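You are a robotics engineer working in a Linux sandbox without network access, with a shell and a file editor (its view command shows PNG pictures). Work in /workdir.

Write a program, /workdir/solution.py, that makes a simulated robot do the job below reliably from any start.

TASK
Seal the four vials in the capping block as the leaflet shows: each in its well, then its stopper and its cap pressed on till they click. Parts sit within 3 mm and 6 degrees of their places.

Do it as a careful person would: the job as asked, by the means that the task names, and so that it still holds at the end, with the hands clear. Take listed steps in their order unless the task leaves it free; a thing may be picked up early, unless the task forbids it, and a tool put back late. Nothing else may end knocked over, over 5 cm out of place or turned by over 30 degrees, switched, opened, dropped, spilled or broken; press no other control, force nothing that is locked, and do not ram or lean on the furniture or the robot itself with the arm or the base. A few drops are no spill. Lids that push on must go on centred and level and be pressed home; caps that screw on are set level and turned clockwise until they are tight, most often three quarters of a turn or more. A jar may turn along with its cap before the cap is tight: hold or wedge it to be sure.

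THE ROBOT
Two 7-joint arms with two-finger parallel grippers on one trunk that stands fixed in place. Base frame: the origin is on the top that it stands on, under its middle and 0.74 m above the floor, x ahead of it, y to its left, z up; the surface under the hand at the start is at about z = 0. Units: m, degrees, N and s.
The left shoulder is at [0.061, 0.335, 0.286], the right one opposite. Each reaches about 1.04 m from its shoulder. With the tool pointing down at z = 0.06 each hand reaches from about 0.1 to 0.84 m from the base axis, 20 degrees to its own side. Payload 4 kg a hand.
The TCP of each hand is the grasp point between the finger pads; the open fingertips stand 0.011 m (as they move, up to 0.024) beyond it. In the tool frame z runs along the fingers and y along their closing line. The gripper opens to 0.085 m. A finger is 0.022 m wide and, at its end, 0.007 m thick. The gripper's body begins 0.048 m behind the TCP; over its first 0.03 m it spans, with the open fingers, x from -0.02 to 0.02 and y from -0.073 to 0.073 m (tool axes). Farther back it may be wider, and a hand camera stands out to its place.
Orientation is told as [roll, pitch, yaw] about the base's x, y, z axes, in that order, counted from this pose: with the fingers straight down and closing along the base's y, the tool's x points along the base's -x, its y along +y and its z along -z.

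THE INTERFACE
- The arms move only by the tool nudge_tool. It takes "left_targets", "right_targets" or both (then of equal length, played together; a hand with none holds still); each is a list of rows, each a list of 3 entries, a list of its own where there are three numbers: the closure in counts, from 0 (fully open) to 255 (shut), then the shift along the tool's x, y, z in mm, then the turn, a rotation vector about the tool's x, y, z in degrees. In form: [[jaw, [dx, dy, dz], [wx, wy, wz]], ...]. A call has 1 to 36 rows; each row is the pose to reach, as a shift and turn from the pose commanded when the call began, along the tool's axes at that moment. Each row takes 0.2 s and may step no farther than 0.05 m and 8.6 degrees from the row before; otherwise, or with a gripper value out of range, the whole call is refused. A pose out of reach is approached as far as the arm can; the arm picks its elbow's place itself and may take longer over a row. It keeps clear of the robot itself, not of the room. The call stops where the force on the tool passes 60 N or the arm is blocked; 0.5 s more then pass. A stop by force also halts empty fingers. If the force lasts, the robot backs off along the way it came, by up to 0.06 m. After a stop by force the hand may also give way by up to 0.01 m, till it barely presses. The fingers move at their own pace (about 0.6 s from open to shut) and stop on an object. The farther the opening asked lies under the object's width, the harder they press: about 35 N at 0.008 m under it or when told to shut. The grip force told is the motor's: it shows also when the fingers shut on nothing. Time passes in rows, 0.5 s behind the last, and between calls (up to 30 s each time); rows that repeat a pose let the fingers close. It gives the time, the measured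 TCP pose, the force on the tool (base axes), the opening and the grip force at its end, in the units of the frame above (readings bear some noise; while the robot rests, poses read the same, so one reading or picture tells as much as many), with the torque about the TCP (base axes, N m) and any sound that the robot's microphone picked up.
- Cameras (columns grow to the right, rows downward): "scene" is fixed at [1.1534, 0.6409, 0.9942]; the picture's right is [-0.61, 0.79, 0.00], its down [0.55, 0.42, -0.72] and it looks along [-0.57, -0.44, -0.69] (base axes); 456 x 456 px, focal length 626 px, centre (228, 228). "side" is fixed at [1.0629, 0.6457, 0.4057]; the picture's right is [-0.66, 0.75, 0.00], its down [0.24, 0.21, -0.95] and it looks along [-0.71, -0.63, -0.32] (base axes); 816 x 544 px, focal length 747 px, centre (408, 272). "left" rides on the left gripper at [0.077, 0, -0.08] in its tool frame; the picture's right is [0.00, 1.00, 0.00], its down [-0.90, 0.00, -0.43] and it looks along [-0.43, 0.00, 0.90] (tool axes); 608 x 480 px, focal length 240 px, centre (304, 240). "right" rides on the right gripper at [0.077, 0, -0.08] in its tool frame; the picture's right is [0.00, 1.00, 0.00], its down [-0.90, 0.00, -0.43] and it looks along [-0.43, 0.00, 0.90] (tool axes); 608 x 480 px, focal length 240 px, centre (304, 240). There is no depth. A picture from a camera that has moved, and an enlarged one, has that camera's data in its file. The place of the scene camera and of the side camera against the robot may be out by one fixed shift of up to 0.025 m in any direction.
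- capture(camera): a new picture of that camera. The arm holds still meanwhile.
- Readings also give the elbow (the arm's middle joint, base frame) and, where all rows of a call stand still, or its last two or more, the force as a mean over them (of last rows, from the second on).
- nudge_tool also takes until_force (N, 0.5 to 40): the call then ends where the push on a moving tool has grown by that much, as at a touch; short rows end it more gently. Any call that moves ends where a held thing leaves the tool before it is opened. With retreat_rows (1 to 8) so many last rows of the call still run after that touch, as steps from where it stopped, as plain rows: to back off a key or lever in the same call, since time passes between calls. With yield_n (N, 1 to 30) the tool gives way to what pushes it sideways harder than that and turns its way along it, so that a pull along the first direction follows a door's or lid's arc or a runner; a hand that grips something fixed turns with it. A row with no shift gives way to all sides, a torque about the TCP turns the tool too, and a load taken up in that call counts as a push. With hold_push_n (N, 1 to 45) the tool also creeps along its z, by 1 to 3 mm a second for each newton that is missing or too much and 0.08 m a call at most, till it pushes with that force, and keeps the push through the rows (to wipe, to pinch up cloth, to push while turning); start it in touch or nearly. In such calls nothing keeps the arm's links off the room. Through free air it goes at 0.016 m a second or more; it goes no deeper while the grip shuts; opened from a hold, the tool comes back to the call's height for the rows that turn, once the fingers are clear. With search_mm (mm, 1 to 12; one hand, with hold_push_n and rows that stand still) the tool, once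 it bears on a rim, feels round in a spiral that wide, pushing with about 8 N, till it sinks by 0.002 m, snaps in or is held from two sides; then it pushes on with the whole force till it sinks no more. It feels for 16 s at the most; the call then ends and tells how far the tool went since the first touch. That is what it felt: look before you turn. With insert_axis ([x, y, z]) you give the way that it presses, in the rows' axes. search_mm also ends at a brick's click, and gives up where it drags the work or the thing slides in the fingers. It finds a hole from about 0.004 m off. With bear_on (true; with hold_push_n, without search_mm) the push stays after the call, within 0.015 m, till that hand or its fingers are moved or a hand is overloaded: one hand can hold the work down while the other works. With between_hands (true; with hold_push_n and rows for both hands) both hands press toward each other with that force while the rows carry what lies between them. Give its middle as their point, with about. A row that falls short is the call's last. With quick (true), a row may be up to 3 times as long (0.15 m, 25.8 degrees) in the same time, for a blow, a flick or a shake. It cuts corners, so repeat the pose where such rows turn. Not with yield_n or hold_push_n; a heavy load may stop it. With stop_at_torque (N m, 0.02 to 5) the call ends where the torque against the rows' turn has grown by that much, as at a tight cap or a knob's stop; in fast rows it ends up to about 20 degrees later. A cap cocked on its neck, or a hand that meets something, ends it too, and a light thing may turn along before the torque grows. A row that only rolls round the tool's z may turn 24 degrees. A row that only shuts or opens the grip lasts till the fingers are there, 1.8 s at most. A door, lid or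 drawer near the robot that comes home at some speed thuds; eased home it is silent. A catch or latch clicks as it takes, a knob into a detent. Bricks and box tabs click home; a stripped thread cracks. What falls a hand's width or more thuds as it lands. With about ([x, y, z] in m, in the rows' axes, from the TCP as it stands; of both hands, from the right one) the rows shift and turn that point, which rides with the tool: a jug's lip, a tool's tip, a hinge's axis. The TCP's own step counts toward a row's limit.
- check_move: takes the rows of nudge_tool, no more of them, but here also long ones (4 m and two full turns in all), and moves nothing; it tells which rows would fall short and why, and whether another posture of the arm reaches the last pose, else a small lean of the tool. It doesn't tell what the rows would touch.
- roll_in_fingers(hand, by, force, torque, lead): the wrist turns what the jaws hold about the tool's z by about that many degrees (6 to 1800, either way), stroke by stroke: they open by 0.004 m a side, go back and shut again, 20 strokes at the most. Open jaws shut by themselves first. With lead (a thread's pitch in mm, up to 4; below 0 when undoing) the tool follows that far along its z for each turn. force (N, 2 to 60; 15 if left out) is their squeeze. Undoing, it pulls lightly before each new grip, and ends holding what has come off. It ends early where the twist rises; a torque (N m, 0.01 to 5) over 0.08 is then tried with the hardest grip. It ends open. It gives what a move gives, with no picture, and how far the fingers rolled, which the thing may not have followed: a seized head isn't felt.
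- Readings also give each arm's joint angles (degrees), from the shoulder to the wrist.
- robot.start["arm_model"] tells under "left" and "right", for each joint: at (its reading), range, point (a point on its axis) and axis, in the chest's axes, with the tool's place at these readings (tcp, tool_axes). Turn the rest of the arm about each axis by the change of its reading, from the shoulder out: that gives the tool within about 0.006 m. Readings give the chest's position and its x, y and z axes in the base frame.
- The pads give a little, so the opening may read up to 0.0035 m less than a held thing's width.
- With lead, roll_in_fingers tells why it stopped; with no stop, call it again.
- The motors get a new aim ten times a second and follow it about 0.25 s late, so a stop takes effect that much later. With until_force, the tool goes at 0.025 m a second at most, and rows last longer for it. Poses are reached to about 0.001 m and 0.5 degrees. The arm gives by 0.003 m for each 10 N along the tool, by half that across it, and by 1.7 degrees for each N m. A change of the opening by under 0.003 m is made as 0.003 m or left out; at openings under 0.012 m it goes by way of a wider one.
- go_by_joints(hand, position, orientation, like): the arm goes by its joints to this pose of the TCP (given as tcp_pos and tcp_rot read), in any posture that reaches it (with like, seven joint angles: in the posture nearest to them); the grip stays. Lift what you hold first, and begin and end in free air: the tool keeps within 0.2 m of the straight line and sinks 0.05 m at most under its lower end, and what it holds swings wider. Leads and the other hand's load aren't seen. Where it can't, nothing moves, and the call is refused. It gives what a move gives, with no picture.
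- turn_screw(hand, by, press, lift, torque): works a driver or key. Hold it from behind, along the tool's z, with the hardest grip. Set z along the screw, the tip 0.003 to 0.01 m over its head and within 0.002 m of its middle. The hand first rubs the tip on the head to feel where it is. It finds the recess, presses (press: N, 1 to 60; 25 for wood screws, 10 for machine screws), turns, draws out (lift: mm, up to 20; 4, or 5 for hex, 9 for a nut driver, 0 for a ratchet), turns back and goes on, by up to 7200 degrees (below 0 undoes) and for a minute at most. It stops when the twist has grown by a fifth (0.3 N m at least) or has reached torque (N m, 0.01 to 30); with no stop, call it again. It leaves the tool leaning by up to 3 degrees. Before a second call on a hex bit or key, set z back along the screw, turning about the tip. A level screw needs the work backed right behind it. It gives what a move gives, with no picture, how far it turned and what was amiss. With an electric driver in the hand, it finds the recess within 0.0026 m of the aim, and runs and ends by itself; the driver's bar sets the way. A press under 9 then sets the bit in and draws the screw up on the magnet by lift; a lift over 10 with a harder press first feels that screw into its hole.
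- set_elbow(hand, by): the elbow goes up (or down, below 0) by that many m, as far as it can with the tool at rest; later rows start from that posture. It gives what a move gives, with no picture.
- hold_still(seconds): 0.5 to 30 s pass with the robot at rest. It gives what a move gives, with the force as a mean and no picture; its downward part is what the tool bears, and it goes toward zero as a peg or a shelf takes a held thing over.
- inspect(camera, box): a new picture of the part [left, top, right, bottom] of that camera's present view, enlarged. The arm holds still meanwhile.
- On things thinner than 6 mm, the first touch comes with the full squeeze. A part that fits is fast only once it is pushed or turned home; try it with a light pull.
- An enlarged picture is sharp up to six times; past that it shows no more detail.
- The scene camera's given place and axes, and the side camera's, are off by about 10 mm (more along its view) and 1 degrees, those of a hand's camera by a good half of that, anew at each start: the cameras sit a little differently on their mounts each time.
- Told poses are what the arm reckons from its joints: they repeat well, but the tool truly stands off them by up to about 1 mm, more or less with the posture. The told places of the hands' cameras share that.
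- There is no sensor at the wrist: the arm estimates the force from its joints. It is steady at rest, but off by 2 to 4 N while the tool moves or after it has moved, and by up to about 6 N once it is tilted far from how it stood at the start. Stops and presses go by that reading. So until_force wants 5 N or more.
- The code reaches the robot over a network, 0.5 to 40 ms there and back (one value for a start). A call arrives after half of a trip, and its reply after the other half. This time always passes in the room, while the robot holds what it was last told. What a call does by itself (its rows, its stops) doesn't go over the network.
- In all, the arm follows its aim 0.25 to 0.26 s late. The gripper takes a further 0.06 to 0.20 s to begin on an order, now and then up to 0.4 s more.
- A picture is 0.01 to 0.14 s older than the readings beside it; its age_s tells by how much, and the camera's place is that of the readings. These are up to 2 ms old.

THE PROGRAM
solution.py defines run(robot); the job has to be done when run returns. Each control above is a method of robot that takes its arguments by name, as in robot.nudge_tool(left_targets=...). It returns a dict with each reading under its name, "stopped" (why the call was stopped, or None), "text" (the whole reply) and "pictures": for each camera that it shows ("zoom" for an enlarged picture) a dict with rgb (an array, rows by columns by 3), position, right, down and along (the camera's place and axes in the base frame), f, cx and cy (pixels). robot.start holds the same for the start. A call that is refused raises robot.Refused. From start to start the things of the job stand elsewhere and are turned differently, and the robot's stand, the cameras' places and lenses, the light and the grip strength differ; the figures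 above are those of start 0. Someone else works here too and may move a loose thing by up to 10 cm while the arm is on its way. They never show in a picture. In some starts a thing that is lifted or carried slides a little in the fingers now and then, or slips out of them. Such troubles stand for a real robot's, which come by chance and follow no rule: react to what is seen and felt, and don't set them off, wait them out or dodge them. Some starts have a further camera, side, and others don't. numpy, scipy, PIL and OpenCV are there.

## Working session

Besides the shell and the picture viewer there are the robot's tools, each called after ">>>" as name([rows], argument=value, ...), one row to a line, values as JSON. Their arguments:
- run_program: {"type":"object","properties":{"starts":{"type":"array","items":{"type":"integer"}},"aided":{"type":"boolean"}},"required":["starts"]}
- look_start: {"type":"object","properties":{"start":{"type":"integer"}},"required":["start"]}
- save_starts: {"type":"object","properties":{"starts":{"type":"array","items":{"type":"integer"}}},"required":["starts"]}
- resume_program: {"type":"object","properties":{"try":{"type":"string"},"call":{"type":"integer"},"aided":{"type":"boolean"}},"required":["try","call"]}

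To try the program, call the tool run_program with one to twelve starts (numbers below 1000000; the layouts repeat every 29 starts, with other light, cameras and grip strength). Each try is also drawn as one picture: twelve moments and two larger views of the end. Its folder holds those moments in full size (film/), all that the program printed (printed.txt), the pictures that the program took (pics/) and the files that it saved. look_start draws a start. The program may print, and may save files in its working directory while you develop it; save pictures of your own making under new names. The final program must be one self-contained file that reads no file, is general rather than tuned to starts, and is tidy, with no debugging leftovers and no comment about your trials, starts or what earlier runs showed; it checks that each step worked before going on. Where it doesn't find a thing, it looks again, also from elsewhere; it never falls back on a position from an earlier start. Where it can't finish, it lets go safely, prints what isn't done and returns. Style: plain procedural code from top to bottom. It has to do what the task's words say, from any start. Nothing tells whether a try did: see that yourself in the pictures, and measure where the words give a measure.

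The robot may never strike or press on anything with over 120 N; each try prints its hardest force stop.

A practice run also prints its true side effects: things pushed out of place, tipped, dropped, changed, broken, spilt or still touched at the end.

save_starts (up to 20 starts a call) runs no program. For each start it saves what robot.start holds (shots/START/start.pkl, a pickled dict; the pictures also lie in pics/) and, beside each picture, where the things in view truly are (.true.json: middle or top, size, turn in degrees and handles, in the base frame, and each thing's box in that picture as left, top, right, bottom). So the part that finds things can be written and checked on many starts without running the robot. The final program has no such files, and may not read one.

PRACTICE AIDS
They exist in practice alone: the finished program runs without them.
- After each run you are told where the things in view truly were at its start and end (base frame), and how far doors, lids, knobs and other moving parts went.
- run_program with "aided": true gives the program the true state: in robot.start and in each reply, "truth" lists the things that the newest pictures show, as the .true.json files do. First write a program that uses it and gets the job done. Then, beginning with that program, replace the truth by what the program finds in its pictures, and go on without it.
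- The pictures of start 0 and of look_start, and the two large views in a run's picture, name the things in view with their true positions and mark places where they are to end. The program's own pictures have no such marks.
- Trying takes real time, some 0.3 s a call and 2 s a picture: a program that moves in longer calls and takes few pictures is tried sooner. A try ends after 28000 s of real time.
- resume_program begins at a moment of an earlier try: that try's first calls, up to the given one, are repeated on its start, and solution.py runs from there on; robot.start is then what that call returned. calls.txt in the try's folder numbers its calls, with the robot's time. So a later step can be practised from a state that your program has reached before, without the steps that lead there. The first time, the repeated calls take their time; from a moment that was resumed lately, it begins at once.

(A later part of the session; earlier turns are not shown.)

>>> run_program(starts=[442,443,444,445,446,447,448,449,450,451,452,453], aided=true)

```text
start 442: the program ran to its end; ended at 435 s after 374 calls; force stops 0; side effects: none; picture: runs/045_start442/film.png
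truly, at the start (base frame, m): vial capping block middle [0.169, 0.001, 0.013], turned -94.0 degrees; large clear vial middle [0.274, 0.12, 0.044], turned -105.0 degrees; small amber vial middle [0.326, 0.033, 0.035], turned 114.0 degrees; small amber vial middle [0.038, 0.236, 0.035], turned 27.0 degrees; large clear vial middle [0.309, 0.226, 0.044], turned 57.0 degrees; orange vial stopper middle [0.341, -0.124, 0.006], turned -158.0 degrees; blue vial cap middle [0.317, -0.334, 0.007], turned -7.0 degrees; black vial stopper middle [0.192, 0.198, 0.006], turned 40.0 degrees; red vial cap middle [0.07, -0.206, 0.007], turned 134.0 degrees; black vial stopper middle [0.287, -0.075, 0.006], turned 24.0 degrees; red vial cap middle [0.266, -0.21, 0.007], turned 115.0 degrees; orange vial stopper middle [0.195, -0.18, 0.006], turned 31.0 degrees; blue vial cap middle [0.29, -0.271, 0.007], turned -102.0 degrees; vial sealing leaflet middle [0.557, 0.034, 0.133], turned -87.0 degrees
truly, at the end (base frame, m): vial capping block middle [0.169, 0.001, 0.013], turned -94.0 degrees; large clear vial middle [0.162, -0.101, 0.05], turned -134.0 degrees; small amber vial middle [0.172, 0.036, 0.041], turned 136.0 degrees; small amber vial middle [0.167, -0.032, 0.041], turned -152.0 degrees; large clear vial middle [0.177, 0.103, 0.05], turned 64.0 degrees; orange vial stopper middle [0.177, 0.103, 0.092], turned -167.0 degrees; blue vial cap middle [0.162, -0.101, 0.094], turned -15.0 degrees; black vial stopper middle [0.172, 0.036, 0.074], turned 43.0 degrees; red vial cap middle [0.172, 0.036, 0.076], turned 151.0 degrees; black vial stopper middle [0.167, -0.032, 0.074], turned 7.0 degrees; red vial cap middle [0.167, -0.032, 0.076], turned 107.0 degrees; orange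 vial stopper middle [0.162, -0.101, 0.092], turned 31.0 degrees; blue vial cap middle [0.177, 0.103, 0.094], turned -94.0 degrees; syrup pump leaflet middle [0.549, 0.595, 0.133], turned -90.0 degrees; brass pump nut middle [0.37, 0.635, 0.007], turned 180.0 degrees; white pump rotor middle [0.37, 0.505, 0.018], turned -90.0 degrees
All four vials are sealed.

start 443: the program ran to its end; ended at 431 s after 379 calls; force stops 0; side effects: none; picture: runs/045_start443/film.png
truly, at the start (base frame, m): vial capping block middle [0.2, -0.125, 0.013], turned -90.0 degrees; large clear vial middle [0.28, 0.077, 0.044], turned 106.0 degrees; small amber vial middle [0.351, -0.173, 0.035], turned -50.0 degrees; small amber vial middle [0.409, 0.082, 0.035], turned 89.0 degrees; large clear vial middle [0.119, 0.245, 0.044], turned 102.0 degrees; orange vial stopper middle [0.192, 0.112, 0.006], turned -21.0 degrees; blue vial cap middle [0.045, -0.209, 0.007], turned -47.0 degrees; black vial stopper middle [0.422, -0.033, 0.006], turned -103.0 degrees; red vial cap middle [0.209, 0.055, 0.007], turned -9.0 degrees; black vial stopper middle [0.088, -0.145, 0.006], turned -8.0 degrees; red vial cap middle [0.29, -0.275, 0.007], turned -52.0 degrees; orange vial stopper middle [0.281, -0.097, 0.006], turned 26.0 degrees; blue vial cap middle [0.248, -0.481, 0.007], turned 88.0 degrees; vial sealing leaflet middle [0.56, -0.179, 0.133], turned -90.0 degrees
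truly, at the end (base frame, m): vial capping block middle [0.2, -0.125, 0.013], turned -90.0 degrees; large clear vial middle [0.2, -0.023, 0.05], turned 113.0 degrees; small amber vial middle [0.2, -0.159, 0.041], turned -65.0 degrees; small amber vial middle [0.2, -0.092, 0.041], turned 52.0 degrees; large clear vial middle [0.2, -0.227, 0.05], turned 125.0 degrees; orange vial stopper middle [0.2, -0.023, 0.092], turned -28.0 degrees; blue vial cap middle [0.2, -0.227, 0.094], turned -30.0 degrees; black vial stopper middle [0.2, -0.159, 0.074], turned -133.0 degrees; red vial cap middle [0.2, -0.092, 0.076], turned -17.0 degrees; red vial cap middle [0.2, -0.159, 0.076], turned -58.0 degrees; orange vial stopper middle [0.2, -0.227, 0.092], turned 8.0 degrees; blue vial cap middle [0.2, -0.023, 0.094], turned -168.0 degrees; blue pump cover middle [0.38, 0.645, 0.011], turned -90.0 degrees; syrup pump leaflet middle [0.549, 0.495, 0.133], turned -90.0 degrees; brass pump nut middle [0.37, 0.535, 0.007], turned 180.0 degrees; red scrap tray middle [0.215, 0.695, 0.014], turned -90.0 degrees
All four vials are sealed.

start 444: the program ran to its end; ended at 420 s after 383 calls; force stops 0; side effects: none; picture: runs/045_start444/film.png
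truly, at the start (base frame, m): vial capping block middle [0.189, 0.075, 0.013], turned -98.0 degrees; large clear vial middle [0.161, 0.286, 0.044], turned 64.0 degrees; small amber vial middle [0.15, 0.432, 0.035], turned -62.0 degrees; small amber vial middle [0.346, 0.419, 0.035], turned -55.0 degrees; large clear vial middle [0.304, 0.274, 0.044], turned 154.0 degrees; orange vial stopper middle [0.288, 0.191, 0.006], turned -73.0 degrees; blue vial cap middle [0.336, -0.104, 0.007], turned -82.0 degrees; black vial stopper middle [0.359, 0.187, 0.006], turned -34.0 degrees; red vial cap middle [0.071, 0.054, 0.007], turned -110.0 degrees; black vial stopper middle [0.128, -0.128, 0.006], turned 75.0 degrees; red vial cap middle [0.356, 0.059, 0.007], turned 166.0 degrees; orange vial stopper middle [0.243, -0.105, 0.006], turned 23.0 degrees; blue vial cap middle [0.154, -0.247, 0.007], turned 75.0 degrees; vial sealing leaflet middle [0.543, 0.083, 0.133], turned -97.0 degrees; cracked brown pump rotor middle [0.37, 0.515, 0.018], turned -90.0 degrees
truly, at the end (base frame, m): vial capping block middle [0.189, 0.075, 0.013], turned -98.0 degrees; large clear vial middle [0.175, -0.026, 0.05], turned 87.0 degrees; small amber vial middle [0.194, 0.11, 0.041], turned -129.0 degrees; small amber vial middle [0.185, 0.041, 0.041], turned -138.0 degrees; large clear vial middle [0.203, 0.177, 0.05], turned 162.0 degrees; orange vial stopper middle [0.203, 0.177, 0.092], turned -64.0 degrees; blue vial cap middle [0.175, -0.026, 0.094], turned -97.0 degrees; black vial stopper middle [0.194, 0.11, 0.074], turned -18.0 degrees; red vial cap middle [0.194, 0.11, 0.076], turned -118.0 degrees; black vial stopper middle [0.185, 0.041, 0.074], turned 89.0 degrees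; red vial cap middle [0.185, 0.041, 0.076], turned 143.0 degrees; blue vial cap middle [0.203, 0.177, 0.094], turned 60.0 degrees; syrup pump leaflet middle [0.549, 0.695, 0.133], turned -90.0 degrees; white pump rotor middle [0.37, 0.605, 0.018], turned -90.0 degrees; brass pump nut middle [0.37, 0.675, 0.007], turned 180.0 degrees; cracked brown pump rotor middle [0.37, 0.515, 0.018], turned -90.0 degrees
All four vials are sealed.

start 445: the program ran to its end; ended at 389 s after 353 calls; force stops 0; side effects: none; picture: runs/045_start445/film.png
truly, at the start (base frame, m): vial capping block middle [0.197, -0.004, 0.013], turned -89.0 degrees; large clear vial middle [0.234, 0.231, 0.044], turned 121.0 degrees; small amber vial middle [0.343, 0.256, 0.035], turned 131.0 degrees; small amber vial middle [0.143, 0.222, 0.035], turned -95.0 degrees; large clear vial middle [0.395, 0.071, 0.044], turned -126.0 degrees; orange vial stopper middle [0.294, 0.153, 0.006], turned 11.0 degrees; blue vial cap middle [0.286, -0.052, 0.007], turned -54.0 degrees; black vial stopper middle [0.086, -0.063, 0.006], turned 136.0 degrees; red vial cap middle [0.339, -0.12, 0.007], turned 75.0 degrees; black vial stopper middle [0.27, -0.402, 0.006], turned -112.0 degrees; red vial cap middle [0.176, -0.287, 0.007], turned 86.0 degrees; orange vial stopper middle [0.325, -0.257, 0.006], turned -98.0 degrees; blue vial cap middle [0.105, -0.237, 0.007], turned -3.0 degrees; vial sealing leaflet middle [0.561, -0.017, 0.133], turned -94.0 degrees
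truly, at the end (base frame, m): vial capping block middle [0.197, -0.004, 0.013], turned -89.0 degrees; large clear vial middle [0.194, 0.099, 0.05], turned 122.0 degrees; small amber vial middle [0.198, -0.038, 0.041], turned 131.0 degrees; small amber vial middle [0.196, 0.03, 0.041], turned -132.0 degrees; large clear vial middle [0.199, -0.106, 0.05], turned -163.0 degrees; orange vial stopper middle [0.194, 0.099, 0.092], turned 18.0 degrees; blue vial cap middle [0.199, -0.106, 0.094], turned -69.0 degrees; black vial stopper middle [0.196, 0.03, 0.074], turned 158.0 degrees; red vial cap middle [0.198, -0.038, 0.076], turned 60.0 degrees; black vial stopper middle [0.198, -0.038, 0.074], turned -103.0 degrees; red vial cap middle [0.196, 0.03, 0.076], turned 71.0 degrees; orange vial stopper middle [0.199, -0.106, 0.092], turned -109.0 degrees; blue vial cap middle [0.194, 0.099, 0.094], turned -25.0 degrees; syrup pump leaflet middle [0.549, 0.595, 0.133], turned -90.0 degrees; brass pump nut middle [0.37, 0.635, 0.007], turned 180.0 degrees; brass pump nut middle [0.37, 0.575, 0.007], turned 180.0 degrees
All four vials are sealed.

start 446: the program ran to its end; ended at 396 s after 352 calls; force stops 0; side effects: none; picture: runs/045_start446/film.png
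truly, at the start (base frame, m): vial capping block middle [0.19, -0.128, 0.013], turned -89.0 degrees; large clear vial middle [0.303, -0.221, 0.044], turned 0.0 degrees; small amber vial middle [0.203, 0.234, 0.035], turned 150.0 degrees; small amber vial middle [0.296, 0.214, 0.035], turned -36.0 degrees; large clear vial middle [0.328, 0.038, 0.044], turned -43.0 degrees; orange vial stopper middle [0.344, -0.056, 0.006], turned -131.0 degrees; blue vial cap middle [0.39, -0.323, 0.007], turned -142.0 degrees; black vial stopper middle [0.121, 0.064, 0.006], turned -82.0 degrees; red vial cap middle [0.267, -0.049, 0.007], turned -5.0 degrees; black vial stopper middle [0.236, -0.393, 0.006], turned 62.0 degrees; red vial cap middle [0.308, -0.283, 0.007], turned -96.0 degrees; orange vial stopper middle [0.181, -0.413, 0.006], turned 26.0 degrees; blue vial cap middle [0.343, -0.118, 0.007], turned 152.0 degrees; vial sealing leaflet middle [0.537, -0.06, 0.133], turned -94.0 degrees
truly, at the end (base frame, m): vial capping block middle [0.191, -0.129, 0.013], turned -89.0 degrees; large clear vial middle [0.192, -0.231, 0.05], turned -7.0 degrees; small amber vial middle [0.19, -0.095, 0.041], turned 136.0 degrees; small amber vial middle [0.191, -0.163, 0.041], turned -93.0 degrees; large clear vial middle [0.19, -0.027, 0.05], turned -28.0 degrees; orange vial stopper middle [0.19, -0.027, 0.092], turned -108.0 degrees; blue vial cap middle [0.192, -0.231, 0.094], turned -133.0 degrees; black vial stopper middle [0.19, -0.095, 0.074], turned -104.0 degrees; red vial cap middle [0.19, -0.095, 0.076], turned 10.0 degrees; black vial stopper middle [0.191, -0.163, 0.074], turned 70.0 degrees; red vial cap middle [0.191, -0.163, 0.076], turned -103.0 degrees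; orange vial stopper middle [0.192, -0.231, 0.092], turned 48.0 degrees; blue vial cap middle [0.19, -0.027, 0.094], turned 137.0 degrees; blue pump cover middle [0.38, 0.645, 0.011], turned -90.0 degrees; syrup pump leaflet middle [0.549, 0.495, 0.133], turned -90.0 degrees; brass pump nut middle [0.37, 0.535, 0.007], turned 180.0 degrees
All four vials are sealed.

start 447: the program ran to its end; ended at 339 s after 300 calls; force stops 0; side effects: none; picture: runs/045_start447/film.png
truly, at the start (base frame, m): vial capping block middle [0.184, 0.11, 0.013], turned -138.0 degrees; large clear vial middle [0.214, -0.024, 0.044], turned 92.0 degrees; small amber vial middle [0.448, 0.186, 0.035], turned -30.0 degrees; small amber vial middle [0.345, 0.371, 0.035], turned 75.0 degrees; large clear vial middle [0.193, 0.387, 0.044], turned -146.0 degrees; orange vial stopper middle [0.358, 0.047, 0.006], turned -73.0 degrees; blue vial cap middle [0.083, -0.125, 0.007], turned 43.0 degrees; black vial stopper middle [0.514, 0.307, 0.006], turned -97.0 degrees; red vial cap middle [-0.096, 0.107, 0.007], turned 139.0 degrees; black vial stopper middle [0.061, 0.173, 0.006], turned 110.0 degrees; red vial cap middle [0.131, -0.054, 0.007], turned -34.0 degrees; orange vial stopper middle [0.28, 0.083, 0.006], turned -146.0 degrees; blue vial cap middle [0.155, 0.248, 0.007], turned -111.0 degrees; vial sealing leaflet middle [0.441, -0.133, 0.133], turned -132.0 degrees; white pump rotor middle [0.516, 0.445, 0.018], turned -135.0 degrees; cracked brown pump rotor middle [0.626, 0.315, 0.018], turned -135.0 degrees
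truly, at the end (base frame, m): vial capping block middle [0.184, 0.11, 0.013], turned -138.0 degrees; large clear vial middle [0.159, 0.25, 0.044], turned 141.0 degrees; small amber vial middle [0.209, 0.134, 0.041], turned -7.0 degrees; small amber vial middle [0.159, 0.088, 0.041], turned 83.0 degrees; large clear vial middle [0.109, 0.042, 0.05], turned -78.0 degrees; orange vial stopper middle [0.159, 0.25, 0.086], turned -11.0 degrees; blue vial cap middle [0.083, -0.125, 0.007], turned 43.0 degrees; black vial stopper middle [0.159, 0.088, 0.074], turned -51.0 degrees; red vial cap middle [-0.096, 0.107, 0.007], turned 139.0 degrees; black vial stopper middle [0.209, 0.134, 0.074], turned 95.0 degrees; red vial cap middle [0.131, -0.054, 0.007], turned -34.0 degrees; orange vial stopper middle [0.109, 0.042, 0.092], turned -124.0 degrees; blue vial cap middle [0.159, 0.25, 0.088], turned -81.0 degrees
Stopped: no way to set the blue cap down
Not done in well 1: cap
Not done in well 2: cap
Not done in well 3: cap
Not done in well 4: cap

start 448: the program ran to its end; ended at 401 s after 360 calls; force stops 0; side effects: none; picture: runs/045_start448/film.png
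truly, at the start (base frame, m): vial capping block middle [0.211, -0.048, 0.013], turned -90.0 degrees; large clear vial middle [0.066, 0.14, 0.044], turned -12.0 degrees; small amber vial middle [0.346, 0.226, 0.035], turned 30.0 degrees; small amber vial middle [0.217, 0.294, 0.035], turned -4.0 degrees; large clear vial middle [0.301, 0.309, 0.044], turned -163.0 degrees; orange vial stopper middle [0.291, -0.054, 0.006], turned 54.0 degrees; blue vial cap middle [0.128, 0.021, 0.007], turned -96.0 degrees; black vial stopper middle [0.203, 0.201, 0.006], turned -40.0 degrees; red vial cap middle [0.256, 0.14, 0.007], turned -66.0 degrees; black vial stopper middle [0.39, -0.189, 0.006], turned 46.0 degrees; red vial cap middle [0.376, -0.063, 0.007], turned -39.0 degrees; orange vial stopper middle [0.342, -0.296, 0.006], turned -24.0 degrees; blue vial cap middle [0.242, -0.37, 0.007], turned 106.0 degrees; vial sealing leaflet middle [0.548, -0.042, 0.133], turned -95.0 degrees
truly, at the end (base frame, m): vial capping block middle [0.211, -0.048, 0.013], turned -90.0 degrees; large clear vial middle [0.211, -0.151, 0.05], turned -78.0 degrees; small amber vial middle [0.211, -0.014, 0.041], turned 29.0 degrees; small amber vial middle [0.211, -0.083, 0.041], turned -18.0 degrees; large clear vial middle [0.211, 0.054, 0.05], turned -168.0 degrees; blue vial cap middle [0.211, 0.054, 0.094], turned -103.0 degrees; black vial stopper middle [0.211, -0.014, 0.074], turned -48.0 degrees; red vial cap middle [0.211, -0.014, 0.076], turned -66.0 degrees; black vial stopper middle [0.211, -0.083, 0.074], turned 84.0 degrees; red vial cap middle [0.211, -0.083, 0.076], turned -54.0 degrees; orange vial stopper middle [0.211, -0.151, 0.092], turned -38.0 degrees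; blue vial cap middle [0.211, -0.151, 0.094], turned 106.0 degrees; syrup pump leaflet middle [0.549, 0.595, 0.133], turned -90.0 degrees; brass pump nut middle [0.37, 0.635, 0.007], turned 180.0 degrees; brass pump nut middle [0.37, 0.575, 0.007], turned 180.0 degrees; white pump rotor middle [0.37, 0.505, 0.018], turned -90.0 degrees
All four vials are sealed.

start 449: the program ran to its end; ended at 481 s after 409 calls; force stops 0; side effects: none; picture: runs/045_start449/film.png
truly, at the start (base frame, m): vial capping block middle [0.15, 0.125, 0.013], turned -90.0 degrees; large clear vial middle [0.227, 0.389, 0.044], turned 40.0 degrees; small amber vial middle [0.257, 0.123, 0.035], turned 94.0 degrees; small amber vial middle [0.349, 0.484, 0.035], turned -109.0 degrees; large clear vial middle [0.388, 0.394, 0.044], turned -52.0 degrees; orange vial stopper middle [0.069, 0.101, 0.006], turned 120.0 degrees; blue vial cap middle [0.252, -0.079, 0.007], turned -121.0 degrees; black vial stopper middle [-0.053, 0.407, 0.006], turned 70.0 degrees; red vial cap middle [-0.05, 0.165, 0.007], turned -121.0 degrees; black vial stopper middle [0.229, -0.179, 0.006], turned -124.0 degrees; red vial cap middle [0.307, 0.038, 0.007], turned 32.0 degrees; orange vial stopper middle [0.322, 0.192, 0.006], turned -10.0 degrees; blue vial cap middle [0.122, -0.162, 0.007], turned 136.0 degrees; vial sealing leaflet middle [0.495, 0.058, 0.133], turned -91.0 degrees; cracked brown pump rotor middle [0.32, 0.565, 0.018], turned -90.0 degrees
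truly, at the end (base frame, m): vial capping block middle [0.15, 0.125, 0.013], turned -90.0 degrees; large clear vial middle [0.15, 0.228, 0.05], turned 40.0 degrees; small amber vial middle [0.15, 0.16, 0.041], turned 109.0 degrees; small amber vial middle [0.15, 0.092, 0.041], turned 146.0 degrees; large clear vial middle [0.151, 0.023, 0.05], turned -96.0 degrees; orange vial stopper middle [0.15, 0.228, 0.092], turned 75.0 degrees; blue vial cap middle [0.151, 0.023, 0.094], turned -99.0 degrees; black vial stopper middle [0.15, 0.16, 0.074], turned -65.0 degrees; red vial cap middle [0.15, 0.092, 0.078], turned -165.0 degrees; black vial stopper middle [0.15, 0.092, 0.074], turned -88.0 degrees; red vial cap middle [0.15, 0.16, 0.076], turned 32.0 degrees; orange vial stopper middle [0.151, 0.023, 0.092], turned -55.0 degrees; blue vial cap middle [0.15, 0.228, 0.094], turned 98.0 degrees; syrup pump leaflet middle [0.499, 0.745, 0.133], turned -90.0 degrees; white pump rotor middle [0.32, 0.655, 0.018], turned -90.0 degrees; cracked brown pump rotor middle [0.32, 0.565, 0.018], turned -90.0 degrees
All four vials are sealed.

start 450: the program ran to its end; ended at 431 s after 368 calls; force stops 0; side effects: none; picture: runs/045_start450/film.png
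truly, at the start (base frame, m): vial capping block middle [0.225, -0.405, 0.013], turned -83.0 degrees; large clear vial middle [0.336, -0.248, 0.044], turned -28.0 degrees; small amber vial middle [0.248, -0.093, 0.035], turned -51.0 degrees; small amber vial middle [0.142, -0.096, 0.035], turned 112.0 degrees; large clear vial middle [0.382, -0.362, 0.044], turned 141.0 degrees; orange vial stopper middle [0.374, -0.508, 0.006], turned 165.0 degrees; blue vial cap middle [0.327, -0.617, 0.007], turned 173.0 degrees; black vial stopper middle [0.097, -0.25, 0.006], turned 42.0 degrees; red vial cap middle [0.36, -0.455, 0.007], turned 179.0 degrees; black vial stopper middle [0.131, -0.802, 0.006], turned 24.0 degrees; red vial cap middle [0.149, -0.702, 0.007], turned 143.0 degrees; orange vial stopper middle [0.23, -0.651, 0.006], turned 29.0 degrees; blue vial cap middle [0.304, -0.775, 0.007], turned -88.0 degrees; vial sealing leaflet middle [0.556, -0.497, 0.133], turned -84.0 degrees; cracked brown pump rotor middle [0.37, 0.015, 0.018], turned -90.0 degrees; white pump rotor middle [0.37, 0.105, 0.018], turned -90.0 degrees
truly, at the end (base frame, m): vial capping block middle [0.225, -0.405, 0.013], turned -83.0 degrees; large clear vial middle [0.212, -0.304, 0.05], turned -35.0 degrees; small amber vial middle [0.221, -0.372, 0.041], turned -74.0 degrees; small amber vial middle [0.229, -0.439, 0.041], turned -31.0 degrees; large clear vial middle [0.238, -0.507, 0.05], turned 96.0 degrees; orange vial stopper middle [0.212, -0.304, 0.092], turned -129.0 degrees; blue vial cap middle [0.212, -0.304, 0.094], turned -134.0 degrees; black vial stopper middle [0.221, -0.372, 0.074], turned 61.0 degrees; red vial cap middle [0.221, -0.372, 0.076], turned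 -174.0 degrees; black vial stopper middle [0.229, -0.439, 0.074], turned 107.0 degrees; red vial cap middle [0.229, -0.439, 0.076], turned -176.0 degrees; orange vial stopper middle [0.238, -0.507, 0.092], turned 43.0 degrees; blue vial cap middle [0.238, -0.507, 0.094], turned -74.0 degrees; vial sealing leaflet middle [0.556, -0.497, 0.133], turned -84.0 degrees
All four vials are sealed.

start 451: the program ran to its end; ended at 560 s after 491 calls; force stops 0; side effects: none; picture: runs/045_start451/film.png
truly, at the start (base frame, m): vial capping block middle [0.363, 0.174, 0.013], turned -152.0 degrees; large clear vial middle [0.567, 0.065, 0.044], turned 115.0 degrees; small amber vial middle [0.598, -0.054, 0.035], turned 105.0 degrees; small amber vial middle [0.578, 0.187, 0.035], turned 65.0 degrees; large clear vial middle [0.663, 0.023, 0.044], turned -87.0 degrees; orange vial stopper middle [0.228, 0.036, 0.006], turned 67.0 degrees; blue vial cap middle [0.067, 0.155, 0.007], turned 139.0 degrees; black vial stopper middle [0.391, 0.023, 0.006], turned 144.0 degrees; red vial cap middle [0.084, 0.083, 0.007], turned 86.0 degrees; black vial stopper middle [0.45, -0.028, 0.006], turned -45.0 degrees; red vial cap middle [0.12, 0.006, 0.007], turned -87.0 degrees; orange vial stopper middle [0.298, 0.018, 0.006], turned 2.0 degrees; blue vial cap middle [0.197, -0.07, 0.007], turned -165.0 degrees; vial sealing leaflet middle [0.431, -0.239, 0.133], turned -171.0 degrees; cracked brown pump rotor middle [0.815, -0.07, 0.018], turned -180.0 degrees
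truly, at the end (base frame, m): vial capping block middle [0.363, 0.174, 0.013], turned -152.0 degrees; large clear vial middle [0.454, 0.221, 0.05], turned 122.0 degrees; small amber vial middle [0.394, 0.19, 0.041], turned 134.0 degrees; small amber vial middle [0.333, 0.159, 0.041], turned 74.0 degrees; large clear vial middle [0.273, 0.127, 0.05], turned 100.0 degrees; orange vial stopper middle [0.273, 0.127, 0.092], turned 83.0 degrees; blue vial cap middle [0.273, 0.127, 0.094], turned 116.0 degrees; black vial stopper middle [0.333, 0.159, 0.074], turned 152.0 degrees; red vial cap middle [0.333, 0.159, 0.076], turned 72.0 degrees; black vial stopper middle [0.394, 0.19, 0.074], turned -19.0 degrees; red vial cap middle [0.394, 0.19, 0.076], turned -102.0 degrees; orange vial stopper middle [0.454, 0.221, 0.092], turned 39.0 degrees; blue vial cap middle [0.454, 0.221, 0.094], turned -113.0 degrees
All four vials are sealed.

start 452: the program ran to its end; ended at 391 s after 368 calls; force stops 0; side effects: none; picture: runs/045_start452/film.png
truly, at the start (base frame, m): vial capping block middle [0.397, 0.083, 0.013], turned -175.0 degrees; large clear vial middle [0.438, 0.254, 0.044], turned 95.0 degrees; small amber vial middle [0.571, -0.014, 0.035], turned 137.0 degrees; small amber vial middle [0.603, 0.172, 0.035], turned -173.0 degrees; large clear vial middle [0.773, 0.018, 0.044], turned -14.0 degrees; orange vial stopper middle [0.379, -0.047, 0.006], turned 118.0 degrees; blue vial cap middle [0.434, 0.184, 0.007], turned -95.0 degrees; black vial stopper middle [0.648, 0.099, 0.006], turned 142.0 degrees; red vial cap middle [0.322, 0.304, 0.007], turned 55.0 degrees; black vial stopper middle [0.155, 0.15, 0.006],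 turned -28.0 degrees; red vial cap middle [0.25, -0.018, 0.007], turned -90.0 degrees; orange vial stopper middle [0.453, -0.088, 0.006], turned -159.0 degrees; blue vial cap middle [0.095, 0.023, 0.007], turned -40.0 degrees; vial sealing leaflet middle [0.478, -0.24, 0.133], turned -179.0 degrees
truly, at the end (base frame, m): vial capping block middle [0.397, 0.083, 0.013], turned -175.0 degrees; large clear vial middle [0.499, 0.092, 0.05], turned 75.0 degrees; small amber vial middle [0.363, 0.08, 0.041], turned 130.0 degrees; small amber vial middle [0.431, 0.086, 0.041], turned 163.0 degrees; large clear vial middle [0.296, 0.073, 0.05], turned -29.0 degrees; orange vial stopper middle [0.296, 0.073, 0.092], turned 117.0 degrees; blue vial cap middle [0.499, 0.092, 0.096], turned -103.0 degrees; black vial stopper middle [0.431, 0.086, 0.074], turned 125.0 degrees; red vial cap middle [0.431, 0.086, 0.076], turned 32.0 degrees; black vial stopper middle [0.363, 0.08, 0.074], turned -50.0 degrees; red vial cap middle [0.363, 0.08, 0.076], turned -98.0 degrees; orange vial stopper middle [0.499, 0.092, 0.092], turned -143.0 degrees; blue vial cap middle [0.296, 0.073, 0.096], turned -34.0 degrees
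All four vials are sealed.

start 453: the program ran to its end; ended at 453 s after 418 calls; force stops 0; side effects: none; picture: runs/045_start453/film.png
truly, at the start (base frame, m): vial capping block middle [0.209, 0.03, 0.013], turned -90.0 degrees; large clear vial middle [0.226, 0.285, 0.044], turned 169.0 degrees; small amber vial middle [0.028, 0.166, 0.035], turned 95.0 degrees; small amber vial middle [0.264, 0.364, 0.035], turned 27.0 degrees; large clear vial middle [0.321, 0.132, 0.044], turned -160.0 degrees; orange vial stopper middle [0.287, 0.035, 0.006], turned 84.0 degrees; blue vial cap middle [0.309, -0.18, 0.007], turned -45.0 degrees; black vial stopper middle [0.308, -0.034, 0.006], turned -128.0 degrees; red vial cap middle [0.097, 0.125, 0.007], turned 88.0 degrees; black vial stopper middle [0.339, 0.352, 0.006], turned 148.0 degrees; red vial cap middle [0.069, 0.06, 0.007], turned -5.0 degrees; orange vial stopper middle [0.355, 0.061, 0.006], turned 83.0 degrees; blue vial cap middle [0.015, -0.138, 0.007], turned -15.0 degrees; cracked brown pump rotor middle [0.37, 0.515, 0.018], turned -90.0 degrees; vial sealing leaflet middle [0.558, 0.113, 0.133], turned -84.0 degrees; white pump rotor middle [0.37, 0.605, 0.018], turned -90.0 degrees
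truly, at the end (base frame, m): vial capping block middle [0.209, 0.03, 0.013], turned -90.0 degrees; large clear vial middle [0.209, 0.132, 0.05], turned 169.0 degrees; small amber vial middle [0.209, -0.003, 0.041], turned 50.0 degrees; small amber vial middle [0.209, 0.065, 0.041], turned 4.0 degrees; large clear vial middle [0.21, -0.072, 0.05], turned 162.0 degrees; orange vial stopper middle [0.21, -0.072, 0.092], turned 79.0 degrees; blue vial cap middle [0.21, -0.072, 0.094], turned -52.0 degrees; black vial stopper middle [0.209, 0.065, 0.074], turned -108.0 degrees; red vial cap middle [0.209, 0.065, 0.076], turned 51.0 degrees; black vial stopper middle [0.209, -0.003, 0.074], turned 157.0 degrees; red vial cap middle [0.209, -0.003, 0.076], turned -28.0 degrees; orange vial stopper middle [0.209, 0.132, 0.092], turned 105.0 degrees; blue vial cap middle [0.209, 0.132, 0.094], turned 12.0 degrees; syrup pump leaflet middle [0.549, 0.695, 0.133], turned -90.0 degrees; white pump rotor middle [0.37, 0.605, 0.018], turned -90.0 degrees; brass pump nut middle [0.37, 0.675, 0.007], turned 180.0 degrees
All four vials are sealed.
```

```bash
cd /workdir && ls && wc -l src/*.py && cat runs/045_start447/printed.txt | tail -30 && wc -l runs/045_start447/log.txt
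```

```text
an.py
build.sh
camvar.py
cands.pkl
dev.py
ds.py
exp1.py
final_v1.py
final_v2.py
geo0.py
kin0.py
lay.py
lg.sh
lib0.py
m1.py
mont.py
mounts.pkl
mounts7.pkl
mrun.py
ov.py
p1.py
p10.py
p11.py
p12.py
p13.py
p14.py
p15.py
p16.py
p17.py
p18.py
p19.py
p2.py
p20.py
p21.py
p22.py
p23.py
p24.py
p25.py
p26.py
p27.py
p28.py
p29.py
p3.py
p30.py
p31.py
p32.py
p33.py
p34.py
p4.py
p5.py
p6.py
p7.py
p8.py
p9.py
pc.py
pics
pm.py
pn.py
pv.py
runs
sh.sh
shots
sol_aided_old.py
solution.py
src
src_ctx4
src_ctx5
src_ctx7
src_ctx8
start0
summ.py
t1.py
t10.py
t11.py
t12.py
t13.py
t2.py
t3.py
t4.py
t5.py
t6.py
t7.py
t8.py
t9.py
v
    41 src/a2.py
    59 src/a_head.py
   519 src/b_plan.py
   172 src/c_move.py
    84 src/d2.py
   256 src/d_see.py
   497 src/e_job.py
    43 src/y_log.py
   140 src/z_aided.py
    49 src/z_data.py
    34 src/z_drill.py
    12 src/z_hide.py
    31 src/z_margin.py
    12 src/z_side.py
    10 src/z_wall.py
  1959 total
Stopped: no way to set the blue cap down
Not done in well 1: cap
Not done in well 2: cap
Not done in well 3: cap
Not done in well 4: cap
340 runs/045_start447/log.txt
```

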